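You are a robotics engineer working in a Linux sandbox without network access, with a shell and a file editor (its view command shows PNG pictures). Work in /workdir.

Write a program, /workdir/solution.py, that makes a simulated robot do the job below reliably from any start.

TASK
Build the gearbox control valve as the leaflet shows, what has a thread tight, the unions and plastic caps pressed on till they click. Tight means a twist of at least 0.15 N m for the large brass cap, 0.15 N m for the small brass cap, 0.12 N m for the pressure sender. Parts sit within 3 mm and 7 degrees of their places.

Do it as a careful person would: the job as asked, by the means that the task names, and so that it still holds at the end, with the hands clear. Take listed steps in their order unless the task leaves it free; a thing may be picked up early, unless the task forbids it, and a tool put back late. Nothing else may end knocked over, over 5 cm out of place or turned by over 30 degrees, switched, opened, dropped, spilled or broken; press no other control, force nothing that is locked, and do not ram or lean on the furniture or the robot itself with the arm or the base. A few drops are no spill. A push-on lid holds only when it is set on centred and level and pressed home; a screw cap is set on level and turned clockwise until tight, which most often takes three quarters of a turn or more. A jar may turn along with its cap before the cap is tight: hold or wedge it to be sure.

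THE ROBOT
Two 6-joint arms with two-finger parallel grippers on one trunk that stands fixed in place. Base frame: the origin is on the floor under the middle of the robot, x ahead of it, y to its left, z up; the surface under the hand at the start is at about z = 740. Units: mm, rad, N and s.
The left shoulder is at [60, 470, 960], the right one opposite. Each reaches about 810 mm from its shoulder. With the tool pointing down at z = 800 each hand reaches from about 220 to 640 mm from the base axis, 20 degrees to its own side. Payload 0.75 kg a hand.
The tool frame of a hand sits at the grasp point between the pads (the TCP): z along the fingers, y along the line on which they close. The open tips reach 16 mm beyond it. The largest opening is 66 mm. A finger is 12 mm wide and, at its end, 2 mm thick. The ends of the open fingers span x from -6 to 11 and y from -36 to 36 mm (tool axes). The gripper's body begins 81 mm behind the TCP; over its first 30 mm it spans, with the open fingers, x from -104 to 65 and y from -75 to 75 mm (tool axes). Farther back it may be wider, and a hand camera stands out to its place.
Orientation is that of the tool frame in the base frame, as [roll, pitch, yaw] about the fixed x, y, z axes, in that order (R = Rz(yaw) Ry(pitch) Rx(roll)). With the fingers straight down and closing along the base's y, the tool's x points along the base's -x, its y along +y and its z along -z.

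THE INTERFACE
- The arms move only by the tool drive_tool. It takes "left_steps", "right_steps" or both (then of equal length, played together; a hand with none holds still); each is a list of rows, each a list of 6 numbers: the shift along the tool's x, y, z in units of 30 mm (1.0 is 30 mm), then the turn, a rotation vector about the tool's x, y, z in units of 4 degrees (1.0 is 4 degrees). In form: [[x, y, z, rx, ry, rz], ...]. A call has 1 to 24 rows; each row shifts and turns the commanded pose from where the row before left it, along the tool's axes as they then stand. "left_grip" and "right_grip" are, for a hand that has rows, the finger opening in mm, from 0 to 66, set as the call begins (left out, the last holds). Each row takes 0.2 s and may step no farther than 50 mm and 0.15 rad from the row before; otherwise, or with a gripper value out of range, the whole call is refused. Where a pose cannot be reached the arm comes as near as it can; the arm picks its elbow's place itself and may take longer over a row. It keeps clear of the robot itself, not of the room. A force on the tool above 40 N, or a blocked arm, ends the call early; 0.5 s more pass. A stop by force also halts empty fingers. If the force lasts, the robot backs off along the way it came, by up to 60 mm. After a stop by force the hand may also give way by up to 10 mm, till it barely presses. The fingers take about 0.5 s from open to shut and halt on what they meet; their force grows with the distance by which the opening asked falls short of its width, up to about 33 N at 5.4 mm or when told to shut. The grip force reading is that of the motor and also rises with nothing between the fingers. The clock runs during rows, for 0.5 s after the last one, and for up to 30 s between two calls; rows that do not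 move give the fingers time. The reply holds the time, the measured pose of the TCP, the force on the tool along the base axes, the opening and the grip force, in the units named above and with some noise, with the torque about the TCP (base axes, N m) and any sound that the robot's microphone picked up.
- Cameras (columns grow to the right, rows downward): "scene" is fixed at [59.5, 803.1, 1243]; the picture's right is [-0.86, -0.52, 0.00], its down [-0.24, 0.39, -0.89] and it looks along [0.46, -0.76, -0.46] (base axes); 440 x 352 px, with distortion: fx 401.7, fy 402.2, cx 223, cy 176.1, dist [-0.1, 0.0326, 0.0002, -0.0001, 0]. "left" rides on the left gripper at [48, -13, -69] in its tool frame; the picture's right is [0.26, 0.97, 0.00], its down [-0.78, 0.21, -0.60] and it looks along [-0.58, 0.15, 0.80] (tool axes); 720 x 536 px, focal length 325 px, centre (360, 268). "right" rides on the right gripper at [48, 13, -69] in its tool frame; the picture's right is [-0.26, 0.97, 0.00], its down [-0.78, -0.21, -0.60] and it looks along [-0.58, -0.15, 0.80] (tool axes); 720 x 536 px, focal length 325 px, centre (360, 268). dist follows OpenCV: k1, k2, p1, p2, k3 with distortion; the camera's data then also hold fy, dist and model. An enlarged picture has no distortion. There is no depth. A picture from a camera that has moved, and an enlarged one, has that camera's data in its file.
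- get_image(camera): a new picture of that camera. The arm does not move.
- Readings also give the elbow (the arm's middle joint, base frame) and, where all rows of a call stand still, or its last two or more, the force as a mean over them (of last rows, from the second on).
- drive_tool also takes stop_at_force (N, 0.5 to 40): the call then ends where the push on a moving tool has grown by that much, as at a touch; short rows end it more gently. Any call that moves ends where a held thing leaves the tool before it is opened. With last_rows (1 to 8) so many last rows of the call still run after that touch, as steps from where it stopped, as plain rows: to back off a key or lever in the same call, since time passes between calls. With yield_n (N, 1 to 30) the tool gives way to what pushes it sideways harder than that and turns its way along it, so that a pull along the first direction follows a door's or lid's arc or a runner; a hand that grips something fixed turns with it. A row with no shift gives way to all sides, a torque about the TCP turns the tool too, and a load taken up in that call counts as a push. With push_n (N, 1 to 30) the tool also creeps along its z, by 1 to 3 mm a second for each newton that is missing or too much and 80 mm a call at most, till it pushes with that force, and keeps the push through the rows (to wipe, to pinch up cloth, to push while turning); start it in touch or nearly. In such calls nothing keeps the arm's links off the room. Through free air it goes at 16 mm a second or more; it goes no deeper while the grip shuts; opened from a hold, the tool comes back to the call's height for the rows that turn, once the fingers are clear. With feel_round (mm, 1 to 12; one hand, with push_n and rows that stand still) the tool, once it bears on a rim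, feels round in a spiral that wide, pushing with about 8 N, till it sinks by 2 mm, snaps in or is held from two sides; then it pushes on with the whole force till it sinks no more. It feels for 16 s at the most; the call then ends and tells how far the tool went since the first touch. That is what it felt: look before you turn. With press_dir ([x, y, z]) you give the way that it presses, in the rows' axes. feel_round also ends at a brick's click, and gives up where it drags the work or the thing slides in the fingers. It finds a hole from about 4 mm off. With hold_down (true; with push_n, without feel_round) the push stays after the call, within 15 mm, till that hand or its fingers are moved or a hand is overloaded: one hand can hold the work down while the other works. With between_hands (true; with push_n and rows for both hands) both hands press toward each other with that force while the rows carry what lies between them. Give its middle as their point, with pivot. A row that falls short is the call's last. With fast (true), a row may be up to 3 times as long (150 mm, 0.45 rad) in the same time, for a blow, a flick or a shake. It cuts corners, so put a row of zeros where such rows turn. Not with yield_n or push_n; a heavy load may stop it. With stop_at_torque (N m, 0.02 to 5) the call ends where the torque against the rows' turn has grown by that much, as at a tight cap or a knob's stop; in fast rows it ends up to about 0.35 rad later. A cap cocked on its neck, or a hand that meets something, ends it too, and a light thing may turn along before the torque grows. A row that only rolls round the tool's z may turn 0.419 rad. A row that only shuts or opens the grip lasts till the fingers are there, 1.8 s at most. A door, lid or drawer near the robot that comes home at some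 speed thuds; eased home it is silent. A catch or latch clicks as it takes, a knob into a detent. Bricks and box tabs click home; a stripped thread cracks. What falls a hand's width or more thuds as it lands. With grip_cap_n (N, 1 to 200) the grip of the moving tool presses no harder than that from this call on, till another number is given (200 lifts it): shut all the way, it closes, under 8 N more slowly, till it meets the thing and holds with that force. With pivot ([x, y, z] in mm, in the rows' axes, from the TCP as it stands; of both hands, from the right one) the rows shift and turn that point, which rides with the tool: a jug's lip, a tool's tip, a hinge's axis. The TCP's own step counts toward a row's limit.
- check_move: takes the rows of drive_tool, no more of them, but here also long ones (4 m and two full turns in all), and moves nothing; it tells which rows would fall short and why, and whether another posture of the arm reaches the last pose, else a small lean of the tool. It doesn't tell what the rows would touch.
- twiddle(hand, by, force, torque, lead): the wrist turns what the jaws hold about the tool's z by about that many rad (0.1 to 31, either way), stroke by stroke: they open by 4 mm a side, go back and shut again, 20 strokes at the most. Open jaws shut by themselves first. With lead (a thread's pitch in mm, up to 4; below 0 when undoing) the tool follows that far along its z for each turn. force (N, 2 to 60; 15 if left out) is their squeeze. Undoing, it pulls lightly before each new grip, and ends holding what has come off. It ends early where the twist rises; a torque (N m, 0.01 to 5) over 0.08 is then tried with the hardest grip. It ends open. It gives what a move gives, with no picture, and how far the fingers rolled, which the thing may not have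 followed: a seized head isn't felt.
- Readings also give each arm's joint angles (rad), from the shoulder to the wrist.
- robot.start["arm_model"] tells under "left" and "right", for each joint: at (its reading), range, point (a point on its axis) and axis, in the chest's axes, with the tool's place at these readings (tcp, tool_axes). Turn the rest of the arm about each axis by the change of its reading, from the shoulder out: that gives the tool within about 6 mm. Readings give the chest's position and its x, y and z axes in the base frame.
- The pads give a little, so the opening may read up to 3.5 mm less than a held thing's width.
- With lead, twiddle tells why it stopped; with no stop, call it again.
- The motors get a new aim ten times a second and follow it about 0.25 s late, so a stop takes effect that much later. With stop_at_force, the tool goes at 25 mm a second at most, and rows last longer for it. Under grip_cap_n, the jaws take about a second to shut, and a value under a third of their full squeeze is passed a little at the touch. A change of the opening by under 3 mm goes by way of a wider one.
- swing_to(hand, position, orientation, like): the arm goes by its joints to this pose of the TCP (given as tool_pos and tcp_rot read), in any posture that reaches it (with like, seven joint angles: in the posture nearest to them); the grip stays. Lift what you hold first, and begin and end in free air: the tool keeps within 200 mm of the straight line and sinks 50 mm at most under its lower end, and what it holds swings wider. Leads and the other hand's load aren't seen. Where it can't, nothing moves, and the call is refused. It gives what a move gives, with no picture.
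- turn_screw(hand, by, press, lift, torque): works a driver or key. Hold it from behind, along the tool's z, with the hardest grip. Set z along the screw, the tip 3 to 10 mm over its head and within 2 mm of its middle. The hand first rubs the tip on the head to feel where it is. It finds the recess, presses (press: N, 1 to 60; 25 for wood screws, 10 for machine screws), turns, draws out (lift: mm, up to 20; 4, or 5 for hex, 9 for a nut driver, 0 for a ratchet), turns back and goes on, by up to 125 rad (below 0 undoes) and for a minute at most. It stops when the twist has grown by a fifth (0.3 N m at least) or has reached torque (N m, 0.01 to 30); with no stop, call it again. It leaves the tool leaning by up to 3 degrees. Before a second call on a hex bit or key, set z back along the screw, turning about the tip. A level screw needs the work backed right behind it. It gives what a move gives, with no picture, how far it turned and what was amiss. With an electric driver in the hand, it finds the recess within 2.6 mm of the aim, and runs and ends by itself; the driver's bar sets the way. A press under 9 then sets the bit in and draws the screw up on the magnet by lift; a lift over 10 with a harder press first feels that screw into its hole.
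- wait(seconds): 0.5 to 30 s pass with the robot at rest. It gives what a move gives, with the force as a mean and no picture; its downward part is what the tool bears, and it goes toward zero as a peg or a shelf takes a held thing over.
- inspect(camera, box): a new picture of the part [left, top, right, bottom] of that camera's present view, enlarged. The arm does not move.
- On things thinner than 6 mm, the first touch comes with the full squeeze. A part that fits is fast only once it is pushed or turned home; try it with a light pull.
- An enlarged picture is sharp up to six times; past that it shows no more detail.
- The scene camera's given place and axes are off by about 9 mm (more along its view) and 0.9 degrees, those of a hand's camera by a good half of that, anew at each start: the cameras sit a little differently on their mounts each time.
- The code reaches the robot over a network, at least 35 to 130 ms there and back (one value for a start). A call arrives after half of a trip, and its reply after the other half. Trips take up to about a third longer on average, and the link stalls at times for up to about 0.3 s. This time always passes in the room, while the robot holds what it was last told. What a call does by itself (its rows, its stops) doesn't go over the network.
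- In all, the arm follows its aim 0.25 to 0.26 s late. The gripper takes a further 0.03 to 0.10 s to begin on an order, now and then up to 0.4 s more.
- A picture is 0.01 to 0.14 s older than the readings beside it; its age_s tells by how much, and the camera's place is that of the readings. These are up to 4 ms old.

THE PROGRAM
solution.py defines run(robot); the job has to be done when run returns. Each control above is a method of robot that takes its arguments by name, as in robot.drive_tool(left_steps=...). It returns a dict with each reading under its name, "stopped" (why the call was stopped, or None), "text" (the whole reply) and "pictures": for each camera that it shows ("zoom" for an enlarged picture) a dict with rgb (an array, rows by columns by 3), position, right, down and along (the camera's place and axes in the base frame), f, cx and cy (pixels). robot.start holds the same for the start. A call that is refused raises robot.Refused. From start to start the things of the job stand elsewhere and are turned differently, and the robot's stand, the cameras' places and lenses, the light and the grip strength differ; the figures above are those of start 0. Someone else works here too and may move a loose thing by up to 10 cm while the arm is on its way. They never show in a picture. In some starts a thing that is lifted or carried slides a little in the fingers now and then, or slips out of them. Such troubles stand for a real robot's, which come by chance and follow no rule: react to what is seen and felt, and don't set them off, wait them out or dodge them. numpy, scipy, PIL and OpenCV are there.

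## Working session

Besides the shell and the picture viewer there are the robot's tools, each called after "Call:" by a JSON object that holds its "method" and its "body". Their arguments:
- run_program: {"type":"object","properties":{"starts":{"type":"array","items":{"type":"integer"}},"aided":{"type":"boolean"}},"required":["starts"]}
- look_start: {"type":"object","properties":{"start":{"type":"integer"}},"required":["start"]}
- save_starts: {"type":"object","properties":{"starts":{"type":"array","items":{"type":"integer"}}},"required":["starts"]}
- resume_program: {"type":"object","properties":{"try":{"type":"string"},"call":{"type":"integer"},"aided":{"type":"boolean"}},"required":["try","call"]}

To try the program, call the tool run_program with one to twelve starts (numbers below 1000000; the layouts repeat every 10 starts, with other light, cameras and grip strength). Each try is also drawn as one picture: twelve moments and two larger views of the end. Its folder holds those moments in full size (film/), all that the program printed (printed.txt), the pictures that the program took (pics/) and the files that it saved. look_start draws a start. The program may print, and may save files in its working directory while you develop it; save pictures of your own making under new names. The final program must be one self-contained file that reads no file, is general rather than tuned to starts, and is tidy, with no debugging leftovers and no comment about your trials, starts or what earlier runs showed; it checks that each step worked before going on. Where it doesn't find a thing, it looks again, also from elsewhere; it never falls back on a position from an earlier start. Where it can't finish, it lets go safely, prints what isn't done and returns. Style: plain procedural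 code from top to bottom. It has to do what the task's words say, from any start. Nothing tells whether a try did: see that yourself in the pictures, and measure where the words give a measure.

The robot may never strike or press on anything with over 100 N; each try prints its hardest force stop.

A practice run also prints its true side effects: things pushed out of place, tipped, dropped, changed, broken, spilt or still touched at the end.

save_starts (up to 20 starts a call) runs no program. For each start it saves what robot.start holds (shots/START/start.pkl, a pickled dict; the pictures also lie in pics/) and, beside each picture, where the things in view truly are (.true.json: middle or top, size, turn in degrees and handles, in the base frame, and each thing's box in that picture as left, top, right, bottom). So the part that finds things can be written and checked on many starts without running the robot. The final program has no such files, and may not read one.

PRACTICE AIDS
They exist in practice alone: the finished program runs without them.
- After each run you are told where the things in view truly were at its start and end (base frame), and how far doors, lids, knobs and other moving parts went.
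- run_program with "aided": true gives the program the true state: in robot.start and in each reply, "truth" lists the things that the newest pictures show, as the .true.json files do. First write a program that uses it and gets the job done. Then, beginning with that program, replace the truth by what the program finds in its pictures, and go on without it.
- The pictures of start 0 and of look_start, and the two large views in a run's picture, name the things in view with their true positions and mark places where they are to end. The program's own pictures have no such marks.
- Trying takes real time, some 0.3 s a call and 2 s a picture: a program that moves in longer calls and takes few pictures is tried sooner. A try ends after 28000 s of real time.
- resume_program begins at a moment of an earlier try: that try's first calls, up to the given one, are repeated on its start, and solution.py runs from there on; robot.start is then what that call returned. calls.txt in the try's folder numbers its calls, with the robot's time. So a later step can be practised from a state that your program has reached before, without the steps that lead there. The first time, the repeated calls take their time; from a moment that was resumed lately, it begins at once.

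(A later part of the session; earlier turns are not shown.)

```bash
cd /workdir; cat src/10_arm.py
```

```text
"""Builds the gearbox control valve.

Units are mm, rad and N, except where a name says degrees. Poses are (position, rotation matrix) in the
base frame. The joint readings are off by some degrees, so both arms first calibrate themselves on the
valve block, the two boards and their own fingertips; all later poses are true ones.
"""
import cv2
import numpy as np
from scipy.optimize import least_squares
from scipy.spatial.transform import Rotation

HANDS = ("left", "right")
UP = np.array([0.0, 0.0, 1.0])
TABLE_Z = 740.0


class Trouble(Exception):
    """A step did not work."""


# ---------------------------------------------------------------- arm geometry

SHOULDER = {"left": np.array([60.0, 470.0, 960.0]), "right": np.array([60.0, -470.0, 960.0])}
UPPER_ARM, FOREARM, HAND_LENGTH = np.array([59.55, 0.0, 300.0]), 300.0, 199.8
JOINT_SIGN = {"left": np.array([-1, 1, 1, -1, 1, -1]), "right": np.ones(6)}
JOINT_STIFFNESS = np.array([43, 265, 227, 10.4, 37, 10.4])  # N m per rad
FULL_REACH = 582.0
ARM = {}
SOUNDS = []


def rot_z(angle):
    c, s = np.cos(angle), np.sin(angle)
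    return np.array([[c, -s, 0], [s, c, 0], [0, 0, 1.0]])


def rot_y(angle):
    c, s = np.cos(angle), np.sin(angle)
    return np.array([[c, 0, s], [0, 1.0, 0], [-s, 0, c]])


def rot(vector):
    return cv2.Rodrigues(np.asarray(vector, float))[0]


def rot_vector(R):
    return Rotation.from_matrix(R).as_rotvec()


def yaw_of(R):
    return np.degrees(np.arctan2(R[1, 0], R[0, 0]))


def raised(pose, height):
    return pose[0] + height * UP, pose[1]


def leaning(yaw, lean):
    """Fingers down, but leaning so that they point away along yaw (both in degrees)."""
    return rot_z(np.radians(yaw)) @ rot_y(-np.radians(lean)) @ np.diag([-1.0, 1.0, -1.0])


def bearing(hand, point):
    """Direction from the shoulder to a point, in degrees."""
    return np.degrees(np.arctan2(point[1] - SHOULDER[hand][1], point[0] - SHOULDER[hand][0]))


def forward(hand, q):
    upper = rot_z(q[0]) @ rot_y(q[1])
    fore = upper @ rot_y(q[2])
    R = fore @ rot_z(q[3]) @ rot_y(q[4]) @ rot_z(q[5])
    return SHOULDER[hand] + upper @ UPPER_ARM + fore[:, 2] * FOREARM + R[:, 2] * HAND_LENGTH, R


def jacobian(hand, q):
    upper = rot_z(q[0]) @ rot_y(q[1])
    fore = upper @ rot_y(q[2])
    rolled = fore @ rot_z(q[3])
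    along = (rolled @ rot_y(q[4]))[:, 2]
    wrist = along * HAND_LENGTH
    elbow = wrist + fore[:, 2] * FOREARM
    shoulder = elbow + upper @ UPPER_ARM
    axes = np.array([UP, upper[:, 1], upper[:, 1], fore[:, 2], rolled[:, 1], along])
    return np.vstack([np.cross(axes, [shoulder, shoulder, elbow, wrist, wrist, wrist]).T, axes.T])


def stretch(hand, p, R):
    """Distance from the shoulder to the wrist."""
    return np.linalg.norm(p - R[:, 2] * HAND_LENGTH - SHOULDER[hand])


def inverse(hand, p, R):
    wrist = p - R[:, 2] * HAND_LENGTH - SHOULDER[hand]
    upper, kink = np.linalg.norm(UPPER_ARM), np.arctan2(UPPER_ARM[0], UPPER_ARM[2])
    bend = np.arccos(np.clip((wrist @ wrist - upper**2 - FOREARM**2) / (2 * upper * FOREARM), -1, 0.993))
    base = np.arctan2(wrist[1], wrist[0])
    lift = np.arctan2(np.hypot(wrist[0], wrist[1]), wrist[2]) - kink
    lift -= np.arctan2(FOREARM * np.sin(bend), upper + FOREARM * np.cos(bend))
    M = (rot_z(base) @ rot_y(lift + bend + kink)).T @ R
    return np.array([base, lift, bend + kink, np.arctan2(M[1, 2], M[0, 2]), np.arccos(np.clip(M[2, 2], -1, 1)),
                     np.arctan2(M[2, 1], -M[2, 0])])


def gravity_load(q):
    """Rough torque of the arm's own weight on each joint, in N m."""
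    upper, fore = q[1] + 0.196, q[1] + q[2]
    outward = np.sin(fore) * np.cos(q[4]) + np.cos(fore) * np.sin(q[4]) * np.cos(q[3])
    pitch = np.cos(fore) * np.sin(q[4]) + np.sin(fore) * np.cos(q[4]) * np.cos(q[3])
    elbow = 3.7 * np.sin(fore) + 0.8 * outward
    return np.array([0, 6.0 * np.sin(upper) + elbow, elbow, -0.8 * np.sin(fore) * np.sin(q[4]) * np.sin(q[3]), 0.8 * pitch, 0])


def true_joints(q, errors):
    """errors: 6 joint offsets, 6 sags per N m, then the camera mount's turn and shift."""
    return q + errors[:6] + errors[6:12] * gravity_load(q)


def true_pose(hand, q=None):
    return forward(hand, true_joints(ARM[hand]["q"] if q is None else q, ARM[hand]["errors"]))


def joints_for(hand, p, R):
    """The joint readings at which the tool truly has this pose."""
    wanted = q = inverse(hand, p, R)
    for _ in range(3):
        q = q + wanted - true_joints(q, ARM[hand]["errors"])
    return q


def refined_joints(hand, q, pose):
    """Joint angles near q that agree with a read pose, which has more digits."""
    p, R = forward(hand, q)
    weight = np.array([16, 16, 16, 1500, 1500, 1500])
    miss = np.r_[pose[0] - p, rot_vector(pose[1] @ R.T)] * weight
    A = np.vstack([jacobian(hand, q) * weight[:, None], np.eye(6) * 2500])
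    return q + np.linalg.lstsq(A, np.r_[miss, np.zeros(6)], rcond=None)[0]


def note_readings(reply):
    for hand in HANDS:
        q = np.array(reply[hand + "_joint angles"])[[0, 1, 3, 4, 5, 6]] * JOINT_SIGN[hand]
        pose = np.array(reply[hand + "_tool_pos"]), Rotation.from_euler("xyz", reply[hand + "_tcp_rot"]).as_matrix()
        ARM[hand].update(q=refined_joints(hand, q, pose), width=reply[hand + "_width"])
    if reply.get("heard"):
        SOUNDS.append(str(reply["heard"]))


def clicks():
    """How many catches have been heard to take, less those heard to come loose again."""
    return sum(sound.count("snap") + sound.count("click") - sound.count("pop") for sound in SOUNDS)


def awkwardness(hand, p, R):
    """Above 0 where the arm is overstretched or its wrist nearly straight or twisted far round."""
    q = inverse(hand, p, R)
    return max((stretch(hand, p, R) - FULL_REACH) / 50, 0.33 - q[4], abs(q[3]) - 2.0, abs(q[5]) - 2.7)


# ---------------------------------------------------------------- moving

def begin_arms(start):
    for hand in HANDS:
        p, R = forward(hand, np.array(start["arm_model"][hand]["at"])[[0, 1, 3, 4, 5, 6]] * JOINT_SIGN[hand])
        picture = start["pictures"][hand]
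        ARM[hand] = {"errors": np.zeros(18), "command": (p, R), "heading": np.zeros(6), "held": None,
                     "mount": (R.T @ (picture["position"] - p), R.T @ camera_axes(picture))}
    note_readings(start)


def joint_lag(q, heading):
    """Friction keeps each joint behind its command, by an amount that depends on the way it is going."""
    load = gravity_load(q)[1]
    lag = -heading * np.array([2.5, 0, 5.5, 1.5, 2.5, 2.5])
    lag[1] = np.interp(heading[1], [-1, 1], [4.2 * load - 2, 1.5 * load - 19])
    return lag / 1000


def drive(robot, hand, rows, grip=None, **options):
    if grip is not None:
        options[hand + "_grip"] = float(np.clip(grip, 0, 66))
    for first in range(0, len(rows), 24):
        try:
            reply = robot.drive_tool(**{hand + "_steps": rows[first:first + 24]}, **options)
        except robot.Refused as refusal:
            raise Trouble(f"a move was refused: {refusal}")
        note_readings(reply)
        if reply["stopped"]:
            break
    if reply["stopped"]:
        ARM[hand]["command"] = forward(hand, ARM[hand]["q"])
    ARM[hand]["force"], ARM[hand]["torque"] = np.array(reply[hand + "_wrist_force"]), np.array(reply[hand + "_wrist_torque"])
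    return reply


def hold_still(robot, hand, rows, **options):
    return drive(robot, hand, [[0.0] * 6] * rows, **options)


def send(robot, hand, commands, rest=1, **options):
    """Drives through a list of commanded poses."""
    p, R = ARM[hand]["command"]
    rows = []
    for p_next, R_next in commands:
        turn = rot_vector(R.T @ R_next)
        parts = int(max(np.linalg.norm(p_next - p) / 48, np.linalg.norm(turn) / 0.14)) + 1
        shift = (p_next - p) / parts
        for _ in range(parts):
            rows.append((R.T @ shift / 30).tolist() + (np.degrees(turn) / parts / 4).tolist())
            R = R @ rot(turn / parts)
        p = p_next
    ARM[hand]["command"] = p, R
    return drive(robot, hand, rows + [[0.0] * 6] * rest, **options)


def point_jacobian(hand, q, point):
    q = true_joints(q, ARM[hand]["errors"])
    J = jacobian(hand, q)
    J[:3] += np.cross(J[3:].T, forward(hand, q)[1] @ point).T
    return J


def follow(robot, hand, path, press=None, **options):
    """Moves through a list of joint readings. press is (point of the tool, downward force) for a move in contact.
    In free air, what is missed at the end corrects the next move."""
    arm = ARM[hand]
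    last, commands = arm["q"].copy(), []
    for q in path:
        moves = np.abs(q - last) > np.array([0.5, 1.5, 2, 3, 3, 3]) / 1000
        arm["heading"] = np.where(moves, np.sign(q - last), arm["heading"])
        last[moves] = q[moves]
        beyond = 0 if press is None else -press[1] * point_jacobian(hand, q, press[0])[2] / 1000 / JOINT_STIFFNESS
        commands.append(forward(hand, q - joint_lag(q, arm["heading"]) + beyond))
    reply = send(robot, hand, commands, **options)
    if press is None:
        if reply["stopped"]:
            raise Trouble(f"the {hand} arm was stopped: {reply['stopped']}")
        (p, R), (p_meant, R_meant) = forward(hand, arm["q"]), forward(hand, path[-1])
        arm["command"] = arm["command"][0] + 0.7 * (p - p_meant), rot(0.6 * rot_vector(R @ R_meant.T)) @ arm["command"][1]
    return reply


def line(hand, start, end, step=20.0):
    turn = rot_vector(start[1].T @ end[1])
    count = int(max(np.linalg.norm(end[0] - start[0]) / step, np.linalg.norm(turn) / 0.09)) + 1
    return [joints_for(hand, start[0] + (end[0] - start[0]) * k / count, start[1] @ rot(turn * k / count)) for k in range(1, count + 1)]


def move(robot, hand, pose, step=20.0, **options):
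    """A straight line to a true pose."""
    return follow(robot, hand, line(hand, true_pose(hand), pose, step), **options)


def travel(robot, hand, pose, height=0.0, **options):
    """A long way to a true pose: up to a height, across by turning the joints evenly, and down."""
    start = true_pose(hand)
    first, last = [(np.r_[p[:2], max(p[2], height)], R) for p, R in (start, pose)]
    path = line(hand, start, first) if first[0][2] > start[0][2] + 3 else [ARM[hand]["q"]]
    q_first, q_last = path[-1], joints_for(hand, *last)
    count = int(max(np.linalg.norm(last[0] - first[0]) / 36, np.abs(q_last - q_first).max() / 0.11)) + 2
    for share in np.linspace(0, 1, count + 1)[1:]:
        p, R = true_pose(hand, q_first + (q_last - q_first) * share)
        path.append(joints_for(hand, np.r_[p[:2], max(p[2], min(first[0][2], last[0][2]))], R))
    if last[0][2] > pose[0][2]:
        path += line(hand, last, pose)
    return follow(robot, hand, path, **options)


def place_of(hand, point):
    p, R = true_pose(hand)
    return p + R @ point


def arm_axes(hand, point):
    """Columns: away from the shoulder, across the arm, up."""
    return rot_z(np.radians(bearing(hand, point)))


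def steer(robot, hand, point, goal, step, slope=0.0):
    """One step of a point of the tool up or down, toward a line that rises from a goal and leans outward by slope.
    The step is a pure shift, since every small turn of the tool upsets its place by a millimetre."""
    arm, axes = ARM[hand], arm_axes(hand, goal)
    out, across, height = axes.T @ (place_of(hand, point) - goal)
    sideways = -0.6 * across
    if abs(across) > 0.4 and np.sign(sideways) != arm["heading"][0]:
        arm["heading"][0] = np.sign(sideways)
        sideways += 1.4 * np.sign(sideways)
    outward = slope * step - (0.5 if slope else 0.15) * (out - slope * height)
    p, R = arm["command"]
    rows = 1 + int(abs(step) / 3)
    send(robot, hand, [(p + axes @ [outward, sideways, step] * k / rows, R) for k in range(1, rows + 1)], rest=0)


def lower(robot, hand, point, goal, slope=0.0, beyond=0.0):
    """Lets a point of the tool down to a goal, or a little beyond it, in small steps. False if it comes to bear first."""
    behind = 0.0
    for _ in range(int((place_of(hand, point)[2] - goal[2]) / 2) + 8):
        height = place_of(hand, point)[2] - goal[2] + beyond
        if height < 0.5:
            return True
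        step = min(2.2, height + 0.6)
        steer(robot, hand, point, goal, -step, slope)
        behind = 0.7 * behind + step - (height - (place_of(hand, point)[2] - goal[2] + beyond))
        trace('lower', arm_axes(hand, goal).T @ (place_of(hand, point) - goal), ARM[hand]['force'][2], round(behind, 1), lags(hand)) #DEV
        if behind > 2.5 and ARM[hand]["force"][2] > 3.5:
            break
    return False


def lift(robot, hand, point, height):
    """Draws a point of the tool straight up in small steps. False if it is held back."""
    start = place_of(hand, point)
    bear(robot, hand, point, raised(true_pose(hand), 3), -0.1)
    for _ in range(int(height / 4) + 6):
        trace('lift', arm_axes(hand, start).T @ (place_of(hand, point) - start), ARM[hand]['force'][2]) #DEV
        if place_of(hand, point)[2] > start[2] + height:
            return True
        if ARM[hand]["force"][2] < -12:
            break
        steer(robot, hand, point, start, 4.0)
    return False


def bear(robot, hand, point, pose, force, **options):
    """In contact, heads for a pose close by and presses down with a point of the tool.
    The elbow keeps still, as the friction would upset the force; the wrist makes up for it."""
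    arm = ARM[hand]
    J, weight = point_jacobian(hand, arm["q"], point), np.array([1, 1, 1, 60, 60, 60])
    miss = np.r_[pose[0] + pose[1] @ point - place_of(hand, point), rot_vector(pose[1] @ true_pose(hand)[1].T)]
    change = np.linalg.lstsq(J * weight[:, None] * [1, 1, 0, 1, 1, 1], miss * weight, rcond=None)[0]
    arm["heading"] = np.array([0, np.sign(force), 0, 0, 0, 0.0])
    q = arm["q"] + change - joint_lag(arm["q"], arm["heading"]) - force * J[2] / 1000 / JOINT_STIFFNESS
    return send(robot, hand, [forward(hand, q)], **options)


def sink(robot, hand, point, pose, force):
    """Presses the tool down toward a pose with no more than about that force, or till something clicks.
    Returns the height that is left."""
    push, resting, fallen, goal, heard, clicked = 0.1, 0, 0.0, pose[0] + pose[1] @ point, len(SOUNDS), clicks()
    height = place_of(hand, point)[2] - goal[2]
    for _ in range(30):
        if height < 0.7 or resting == 2 or len(SOUNDS) > heard and clicks() >= clicked:
            break
        if fallen > 1.5 and height > 7:
            follow(robot, hand, [joints_for(hand, *raised(pose, height - 5))], press=(point, push))
        else:
            bear(robot, hand, point, raised(pose, max(height - 2.5, 0)), push)
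        fallen = height - (place_of(hand, point)[2] - goal[2])
        height -= fallen
        trace('sink', arm_axes(hand, goal).T @ (place_of(hand, point) - goal), 'push %.1f' % push, ARM[hand]['force'][2], lags(hand), np.degrees(rot_vector(true_pose(hand)[1] @ pose[1].T))) #DEV
        resting = resting + 1 if fallen < 0.3 and push >= force else 0
        push = np.clip(push + (min(1 + push / 4, 1.6) if fallen < 1 else min(3 - fallen, 0) / 2), 0.1, force)
    return height
```

```bash
cd /workdir; cat src/20_see.py
```

```text
# ---------------------------------------------------------------- fitting edge models to pictures
# An edge model is (points, tangents, polarity). Polarity +1 means that the picture is brighter to the
# right of the tangent, -1 darker, 0 either.

def camera_axes(picture):
    u, _, v = np.linalg.svd(np.array([picture["right"], picture["down"], picture["along"]]).T)
    return u @ v


def camera_mount(hand, errors=None):
    errors = ARM[hand]["errors"] if errors is None else errors
    p, R = ARM[hand]["mount"]
    return p + errors[15:18], rot(errors[12:15]) @ R


def camera_pose(view, errors=None):
    errors = ARM[view["hand"]]["errors"] if errors is None else errors
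    return compose(forward(view["hand"], true_joints(view["q"], errors)), camera_mount(view["hand"], errors))


def compose(outer, inner):
    return outer[0] + outer[1] @ inner[0], outer[1] @ inner[1]


def relative(frame, pose):
    return frame[1].T @ (pose[0] - frame[0]), frame[1].T @ pose[1]


def make_view(hand, picture):
    rgb = picture["rgb"].astype(np.float32)
    return {"hand": hand, "q": ARM[hand]["q"], "width": ARM[hand]["width"], "f": picture["f"],
            "centre": np.array([picture["cx"], picture["cy"]]) - 0.5, "rgb": rgb, "smooth": cv2.GaussianBlur(rgb, (0, 0), 0.8)}


def look(robot, hand):
    view = make_view(hand, robot.get_image(camera=hand)["pictures"][hand])
    view["hidden"] = finger_mask(view)
    return view


def project(view, pose, points):
    """Pixels and depths of a thing's points; pose is the thing's pose in the camera's frame."""
    seen = points @ pose[1].T + pose[0]
    depth = np.maximum(seen[:, 2], 1.0)
    return seen[:, :2] / depth[:, None] * view["f"] + view["centre"], depth


def segment(a, b, count, polarity=0):
    a, b = np.array(a, float), np.array(b, float)
    points = a + np.outer((np.arange(count) + 0.5) / count, b - a)
    return points, np.tile((b - a) / np.linalg.norm(b - a), (count, 1)), np.full(count, polarity)


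def circle(centre, radius, count, polarity=0):
    a = np.arange(count) * 2 * np.pi / count
    return centre + radius * np.c_[np.cos(a), np.sin(a), 0 * a], np.c_[-np.sin(a), np.cos(a), 0 * a], np.full(count, polarity)


def joined(edges):
    return tuple(np.concatenate(column) for column in zip(*edges))


def some(edges, keep):
    return tuple(column[keep] for column in edges)


def in_picture(view, pixels):
    return ((pixels > 4) & (pixels < np.array(view["rgb"].shape[1::-1]) - 5)).all(-1)


def outline(view, pose, edges):
    """The edges that fall in the free part of the picture, with their pixels and normals there."""
    pixels, depth = project(view, pose, edges[0])
    keep = (depth > 15) & in_picture(view, pixels)
    if "hidden" in view:
        keep[keep] = ~view["hidden"][pixels[keep, 1].astype(int), pixels[keep, 0].astype(int)]
    edges, pixels = some(edges, keep), pixels[keep]
    tangent = project(view, pose, edges[0] + 0.1 * edges[1])[0] - pixels
    tangent /= np.linalg.norm(tangent, axis=1)[:, None] + 1e-12
    return edges, pixels, np.c_[-tangent[:, 1], tangent[:, 0]]


def sample(image, pixels):
    pixels = pixels.astype(np.float32)
    return cv2.remap(image, pixels[..., 0], pixels[..., 1], cv2.INTER_LINEAR, borderMode=cv2.BORDER_REPLICATE)


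def nearest_edges(view, pixels, normals, polarity, reach):
    """Distance along each normal to the best edge within reach, and that edge's strength."""
    steps = np.arange(-reach - 1, reach + 1.01, 0.5)
    line = pixels[:, None] + normals[:, None] * steps[None, :, None]
    aside = np.c_[-normals[:, 1], normals[:, 0]][:, None]
    profile = sum(sample(view["smooth"], line + aside * k) for k in (-1, 0, 1)) / 3
    slope, steps = profile[:, 2:] - profile[:, :-2], steps[1:-1]
    strength = np.where(polarity[:, None] == 0, np.sqrt((slope**2).mean(2) + 3 * slope.var(2)), slope.mean(2) * polarity[:, None])
    middle = strength[:, 1:-1]
    peak = (middle >= strength[:, 2:]) & (middle > strength[:, :-2])
    merit = peak * np.sqrt(np.maximum(middle, 0)) * np.exp(-0.5 * (steps[1:-1] / (0.8 * reach))**2)
    best, row = merit.argmax(1) + 1, np.arange(len(pixels))
    a, b, c = strength[row, best - 1], strength[row, best], strength[row, best + 1]
    return steps[best] + np.clip(0.25 * (a - c) / np.minimum(a - 2 * b + c, -1e-6), -0.5, 0.5), b * (merit.max(1) > 0)


def nudged(pose, change):
    """A pose shifted and turned in its own axes."""
    return pose[0] + pose[1] @ change[:3], pose[1] @ rot(change[3:])


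def difference(pose, other):
    p, R = relative(pose, other)
    return np.r_[p, rot_vector(R)]


def fit_edges(shots, pose, doubt, reaches, expected=None):
    """Fits a thing's pose. shots are (view, camera pose, edge model as a function of the camera's place in the
    thing's frame); doubt is how far the six pose values may lie from the expected ones, in the thing's axes.
    Returns the pose, the share and the number of edge points that agree, and their information matrix."""
    expected = pose if expected is None else expected
    stiffness = np.diag(1 / np.array(doubt, float)**2)
    share, count, information = 0.0, 0, np.zeros((6, 6))
    for reach in reaches:
        matches, total = [], 0
        for view, camera, model in shots:
            edges, pixels, normals = outline(view, relative(camera, pose), model(relative(pose, camera)[0]))
            total += len(pixels)
            if len(pixels):
                distance, strength = nearest_edges(view, pixels, normals, edges[2], reach)
                good = strength > 2.0
                matches.append((view, camera, edges[0][good], (pixels + normals * distance[:, None])[good], normals[good]))
        if sum(len(match[2]) for match in matches) < 8:
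            return pose, 0.0, 0, np.zeros((6, 6))
        for _ in range(4):
            misses, slopes = [], []
            for view, camera, points, found, normals in matches:
                p, R = relative(camera, pose)
                pixels, depth = project(view, (p, R), points)
                pull = np.c_[normals * view["f"], -((pixels - view["centre"]) * normals).sum(1)] / depth[:, None] @ R
                misses.append(((found - pixels) * normals).sum(1))
                slopes.append(np.c_[pull, np.cross(points, pull)])
            miss, slope = np.concatenate(misses), np.vstack(slopes)
            weight = 1 / (1 + (miss / max(0.4, reach / 4))**2) / max(1.0, reach / 3)**2
            information = slope.T @ (slope * weight[:, None])
            pull = slope.T @ (miss * weight) + stiffness @ difference(pose, expected)
            pose = nudged(pose, np.linalg.solve(information + stiffness, pull))
        count = int((np.abs(miss) < 0.9).sum())
        share = count / total
    return pose, share, count, information


def slopes_of(view):
    """For each pixel, the squares and the product of the picture's slopes across and down, and whether it is free."""
    if "slopes" not in view:
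        light = cv2.GaussianBlur(np.sqrt(view["rgb"] + 4), (0, 0), 1.3)
        across, down = cv2.Sobel(light, -1, 1, 0), cv2.Sobel(light, -1, 0, 1)
        view["slopes"] = np.dstack([(across**2).sum(2), (down**2).sum(2), (across * down).sum(2), 1 - view["hidden"]]).astype(np.float32)
    return view["slopes"]


def edge_scores(view, pose, edges, shifts):
    """How well the edges match the picture for each shift of the thing (in its own axes), from 0 to 1."""
    pixels = project(view, pose, edges[0])[0]
    tangent = project(view, pose, edges[0] + 0.1 * edges[1])[0] - pixels
    u, v = (tangent / (np.linalg.norm(tangent, axis=1)[:, None] + 1e-12)).T
    pixels = project(view, pose, (edges[0] + shifts[:, None]).reshape(-1, 3))[0].reshape(len(shifts), -1, 2)
    xx, yy, xy, free = sample(slopes_of(view), np.clip(pixels, -9, 9999)).transpose(2, 0, 1)
    free = free * in_picture(view, pixels)
    crosswise, lengthwise = xx * v**2 + yy * u**2 - 2 * xy * u * v, xx * u**2 + yy * v**2 + 2 * xy * u * v
    match = np.maximum(crosswise - 4 * lengthwise, 0) / (crosswise + lengthwise + 1.5)
    return (match * free).sum(1) / (free.sum(1) + 0.15 * len(u))


def best_shifts(scores, shifts, apart, count):
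    chosen = []
    for _ in range(count):
        chosen.append(shifts[scores.argmax()])
        scores = np.where(np.linalg.norm(shifts - chosen[-1], axis=1) < apart, -1, scores)
    return chosen


# ---------------------------------------------------------------- the fingers as the camera sees them

def finger_edges(width, eye):
    edges = []
    for side in (-1, 1):
        near, far, back, outer, outer_end = [
            (x, side * (width / 2 + y), z)
            for x, y, z in ((8.55, -0.04, 16), (-1.6, -0.04, 16), (-18.96, 4.84, -32.85), (8.14, 1.91, 16), (15.05, 16.88, -17.85))]
        edges.append(segment(outer, outer_end, 25, -side))
        if width / 2 - side * eye[1] > 6:
            edges += [segment(far, back, 25, side), some(segment(near, far, 10, side), slice(1, -1))]
    return joined(edges)


def finger_mask(view):
    """The pixels that the fingers cover, and a little more."""
    mask = np.zeros(view["rgb"].shape[:2], np.uint8)
    tool = relative(camera_mount(view["hand"]), (np.zeros(3), np.eye(3)))
    tip = [(8.55, 0, 16), (-1.6, 0, 16), (8.14, 1.9, 16), (-30, 8, -64), (21, 30, -48), (20, 4, -40)]
    knuckle = [(20, 1, -40), (27, 3, -48), (27, 40, -48), (22, 60, -60), (25, 1, -66), (-30, 8, -64), (-30, 60, -64)]
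    for side in (-1, 1):
        for corners in (tip, knuckle):
            points = np.array([(x, side * (view["width"] / 2 + y), z) for x, y, z in corners])
            pixels = np.clip(project(view, tool, points)[0], -20000, 20000)
            cv2.fillConvexPoly(mask, cv2.convexHull(pixels.astype(np.int32)), 1)
    margin = 2 * int(3 * view["f"] / 325) + 1
    return cv2.dilate(mask, np.ones((margin, margin), np.uint8)) > 0


def fit_fingers(views):
    """The tool's pose in the camera's frame, from pictures of the fingers at different openings."""
    nominal = relative(ARM[views[0]["hand"]]["mount"], (np.zeros(3), np.eye(3)))
    shifts = np.mgrid[-16:17:2, -14:15:1, -16:17:2].reshape(3, -1).T
    score = np.zeros(len(shifts))
    for view in views:
        light = cv2.GaussianBlur(np.log(view["rgb"].mean(2) + 10), (0, 0), 2.5)
        gradient = np.dstack([cv2.Sobel(light, -1, 1, 0), cv2.Sobel(light, -1, 0, 1)])
        edges, _, normals = outline(view, nominal, finger_edges(view["width"], ARM[view["hand"]]["mount"][0]))
        pixels = project(view, nominal, (edges[0] + shifts[:, None]).reshape(-1, 3))[0].reshape(len(shifts), -1, 2)
        score += (sample(gradient, pixels) * normals * edges[2][:, None]).sum((1, 2))
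    origin = (np.zeros(3), np.eye(3))
    shots = [(view, origin, lambda eye, width=view["width"]: finger_edges(width, eye)) for view in views]
    guess = nudged(nominal, np.r_[shifts[score.argmax()], 0, 0, 0])
    return fit_edges(shots, guess, [8, 8, 8, 0.01, 0.01, 0.01], (10, 6, 3, 2), nominal)


# ---------------------------------------------------------------- the block and the boards
# Their frames lie on their top faces, with x along the block's front to its right end and y to the rear.

BLOCK_HEIGHT, BOARD_HEIGHT = 55.0, 18.0
PORTS = {  # x, y, height of the rim, radius of the bore
    "spool": (-70, -12, 0, 11.2), "in": (0, -25, 0, 8.75), "out": (52, -25, 0, 6.15), "sender": (76, 22, 0, 7.15),
    "large": (-26, 22, 8, 10.2), "small": (28, 23, 8, 7.2)}
HALF_SIZE = {"left board": (100.0, 100.0), "right board": (100.0, 100.0), "block": (95.0, 45.0)}
FIXTURE_HEIGHT = {"block": BLOCK_HEIGHT, "left board": BOARD_HEIGHT, "right board": BOARD_HEIGHT}
FIXTURES = {}  # x, y, z, yaw of each
SIGHTINGS = []


def fixture_pose(name, values=None):
    values = FIXTURES[name] if values is None else values
    return values[:3], rot_z(values[3])


def block_edges(eye):
    edges = [circle(np.array([x, y, z]), radius, 28, 1) for x, y, z, radius in PORTS.values()]
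    edges += [segment((-50, -45, 0), (90, -45, 0), 30), segment((95, -40, 0), (95, 40, 0), 20),
              segment((90, 45, 0), (-90, 45, 0), 36), segment((-95, 40, 0), (-95, -20, 0), 16)]
    if eye[1] < -65:
        label = [(-23.9, -45, -31.5), (76, -45, -31.5), (76, -45, -11.85), (-23.9, -45, -11.85)]
        edges += [segment(label[k], label[(k + 1) % 4], 5 if k % 2 else 14, 1) for k in range(4)]
    return joined(edges)


def board_edges(name, eye):
    x, y = HALF_SIZE[name]
    corners = [(-x, -y, 0), (x, -y, 0), (x, y, 0), (-x, y, 0)]
    return joined([some(segment(corners[k], corners[(k + 1) % 4], 50), slice(3, -3)) for k in range(4)])


def fixture_model(name):
    return block_edges if name == "block" else lambda eye: board_edges(name, eye)


def from_above(view, image, height, corner, size, cell):
    """A picture resampled on a level grid (rows along x), and where that is in plain view."""
    x, y = np.meshgrid(corner[0] + cell * np.arange(size[0]), corner[1] + cell * np.arange(size[1]), indexing="ij")
    world = relative(camera_pose(view), (np.zeros(3), np.eye(3)))
    pixels, depth = project(view, world, np.c_[x.ravel(), y.ravel(), np.full(x.size, height)])
    pixels = np.clip(pixels, -50, 2000).reshape(*x.shape, 2)
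    seen = (depth.reshape(x.shape) > 20) & in_picture(view, pixels)
    return sample(image, pixels), seen & (sample(view["hidden"].astype(np.float32), pixels) < 0.5)


def tint(view):
    """Logarithms of red and blue against green, relative to the table's colour."""
    light = np.log(view["smooth"] + 4) - np.log(ARM[view["hand"]]["table colour"] + 4)
    return light[..., 0] - light[..., 1], light[..., 2] - light[..., 1]


def fixture_guesses(view, name):
    """The likeliest places of a board (a wooden square) or of the block (six dark holes) in a picture."""
    cell, half = 2.0, 66
    corner, size = (250, -550 if name == "right board" else -200), (260, 420)
    height = TABLE_Z + FIXTURE_HEIGHT[name]
    red, blue = tint(view)
    if name == "block":
        light = np.log(view["rgb"].mean(2) + 4)
        top, seen = from_above(view, light, height, corner, size, cell)
        grey = from_above(view, ((red > 0.08) & (red < 0.45) & (blue > -0.1)).astype(np.float32), height, corner, size, cell)[0]
        pits = cv2.morphologyEx(cv2.GaussianBlur(top, (0, 0), 1.2), cv2.MORPH_BLACKHAT, np.ones((15, 15), np.uint8))
        evidence = cv2.dilate(np.minimum(cv2.GaussianBlur(pits, (0, 0), 1.5), 0.6) * seen, np.ones((3, 3), np.uint8))
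        evidence *= cv2.blur(grey, (15, 15))
    else:
        wood, seen = from_above(view, ((red > 0.3) & (red < 0.85) & (blue < -0.1)).astype(np.float32), height, corner, size, cell)
        evidence = (2 * wood - 1) * seen
    x, y = np.mgrid[-half:half + 1, -half:half + 1] * cell
    guesses = []
    for yaw in np.radians(np.arange(-150, -29, 4) if name == "block" else np.arange(-134, -45, 4)):
        along, across = np.cos(yaw) * x + np.sin(yaw) * y, np.cos(yaw) * y - np.sin(yaw) * x
        for scale in (0.92, 1.0, 1.08):
            if name == "block":
                shape = sum(np.hypot(along - scale * px, across - scale * py) < 3 for px, py, _, _ in PORTS.values())
                shape = shape / shape.sum() - 1.0 * (inside := (np.abs(along) < 90) & (np.abs(across) < 40)) / inside.sum()
            else:
                out = np.maximum(np.abs(along) - scale * HALF_SIZE[name][0], np.abs(across) - scale * HALF_SIZE[name][1])
                shape = 1.0 * (out < 0) - 2.0 * ((out > 0) & (out < 16))
            score = cv2.filter2D(evidence.astype(np.float32), -1, shape.astype(np.float32), borderType=cv2.BORDER_CONSTANT)
            if name != "block":
                side = corner[1] + cell * np.arange(size[1]) > 100
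                score[:, side != (name == "left board")] = -1e9
            i, j = np.unravel_index(score.argmax(), score.shape)
            eye = camera_pose(view)[0]
            place = eye + (np.array([corner[0] + cell * i, corner[1] + cell * j, height]) - eye) / scale
            guesses.append((score[i, j], (place, rot_z(yaw))))
    return [pose for _, pose in sorted(guesses, key=lambda guess: -guess[0])[:8]]


def fit_fixture(view, name, loose):
    """The pose of a board or the empty block in a picture, and how exact that is. None if it isn't found."""
    shots = [(view, camera_pose(view), fixture_model(name))]
    if loose:
        fits = [fit_edges(shots, guess, [20, 20, 20, 0.1, 0.1, 0.1], (14, 10, 6, 3, 2)) for guess in fixture_guesses(view, name)]
    else:
        fits = [fit_edges(shots, fixture_pose(name), [4, 4, 4, 0.03, 0.03, 0.03], reaches) for reaches in ((10, 6, 3, 2), (4, 2, 2))]
    pose, share, count, information = max(fits, key=lambda fit: fit[2])
    return (pose, information) if share >= 0.6 and count >= (110 if name == "block" else 80) else None


def note_fixture(name, pose):
    FIXTURES[name] = np.r_[pose[0][:2], TABLE_Z + FIXTURE_HEIGHT[name], np.radians(yaw_of(pose[1]))]


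def sight_fixture(view, name, loose=False):
    """Fits the block or a board in a picture and keeps the result for the calibration. True if it was found."""
    found = fit_fixture(view, name, loose)
    if found is None:
        return False
    pose, information = found
    if name not in FIXTURES:
        note_fixture(name, pose)
    SIGHTINGS.append({"hand": view["hand"], "q": view["q"], "name": name, "pose": relative(camera_pose(view), pose),
                      "weight": weight_of(information, [0.15, 0.15, 0.15, 0.002, 0.002, 0.001])})
    return True


def weight_of(information, floor):
    """The matrix that turns a pose difference into residuals, trusting no value to less than its floor."""
    covariance = np.linalg.inv(information + 1e-6 * np.eye(6)) + np.diag(np.square(floor))
    return np.linalg.cholesky(np.linalg.inv(covariance)).T


def calibrate():
    """Solves for the errors of both arms and the places of the fixtures from all sightings so far."""
    names = list(FIXTURES)
    usual = np.r_[np.zeros(6), 0, 0, 0.0003, 0.0045, 0.002, 0, np.zeros(6)]
    spread = np.r_[0.03, 0.02, 0.02, 0.06, 0.03, 0.06, 1e-5, 0.0003, 0.0006, 0.003, 0.003, 1e-5, [0.008] * 3, [8] * 3]

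    def residuals(x):
        errors = dict(zip(HANDS, x[:36].reshape(2, 18)))
        places = dict(zip(names, x[36:].reshape(-1, 4)))
        out = [(errors[hand] - usual) / spread for hand in HANDS]
        out += [[(places[name][2] - TABLE_Z - FIXTURE_HEIGHT[name]) / 0.3] for name in names]
        for hand in HANDS:
            tool, weight = ARM[hand]["fingers"]
            out.append(weight @ difference(tool, relative(camera_mount(hand, errors[hand]), (np.zeros(3), np.eye(3)))))
        for seen in SIGHTINGS:
            predicted = relative(camera_pose(seen, errors[seen["hand"]]), fixture_pose(seen["name"], places[seen["name"]]))
            miss = seen["weight"] @ difference(seen["pose"], predicted)
            out.append(miss / (1 + miss @ miss / 25)**0.25)
        return np.concatenate(out)

    x = np.concatenate([ARM[hand]["errors"] for hand in HANDS] + [FIXTURES[name] for name in names])
    x = least_squares(residuals, x, x_scale="jac", max_nfev=12).x
    for k, hand in enumerate(HANDS):
        ARM[hand]["errors"] = x[18 * k:18 * k + 18]
    FIXTURES.update(zip(names, x[36:].reshape(-1, 4)))
```

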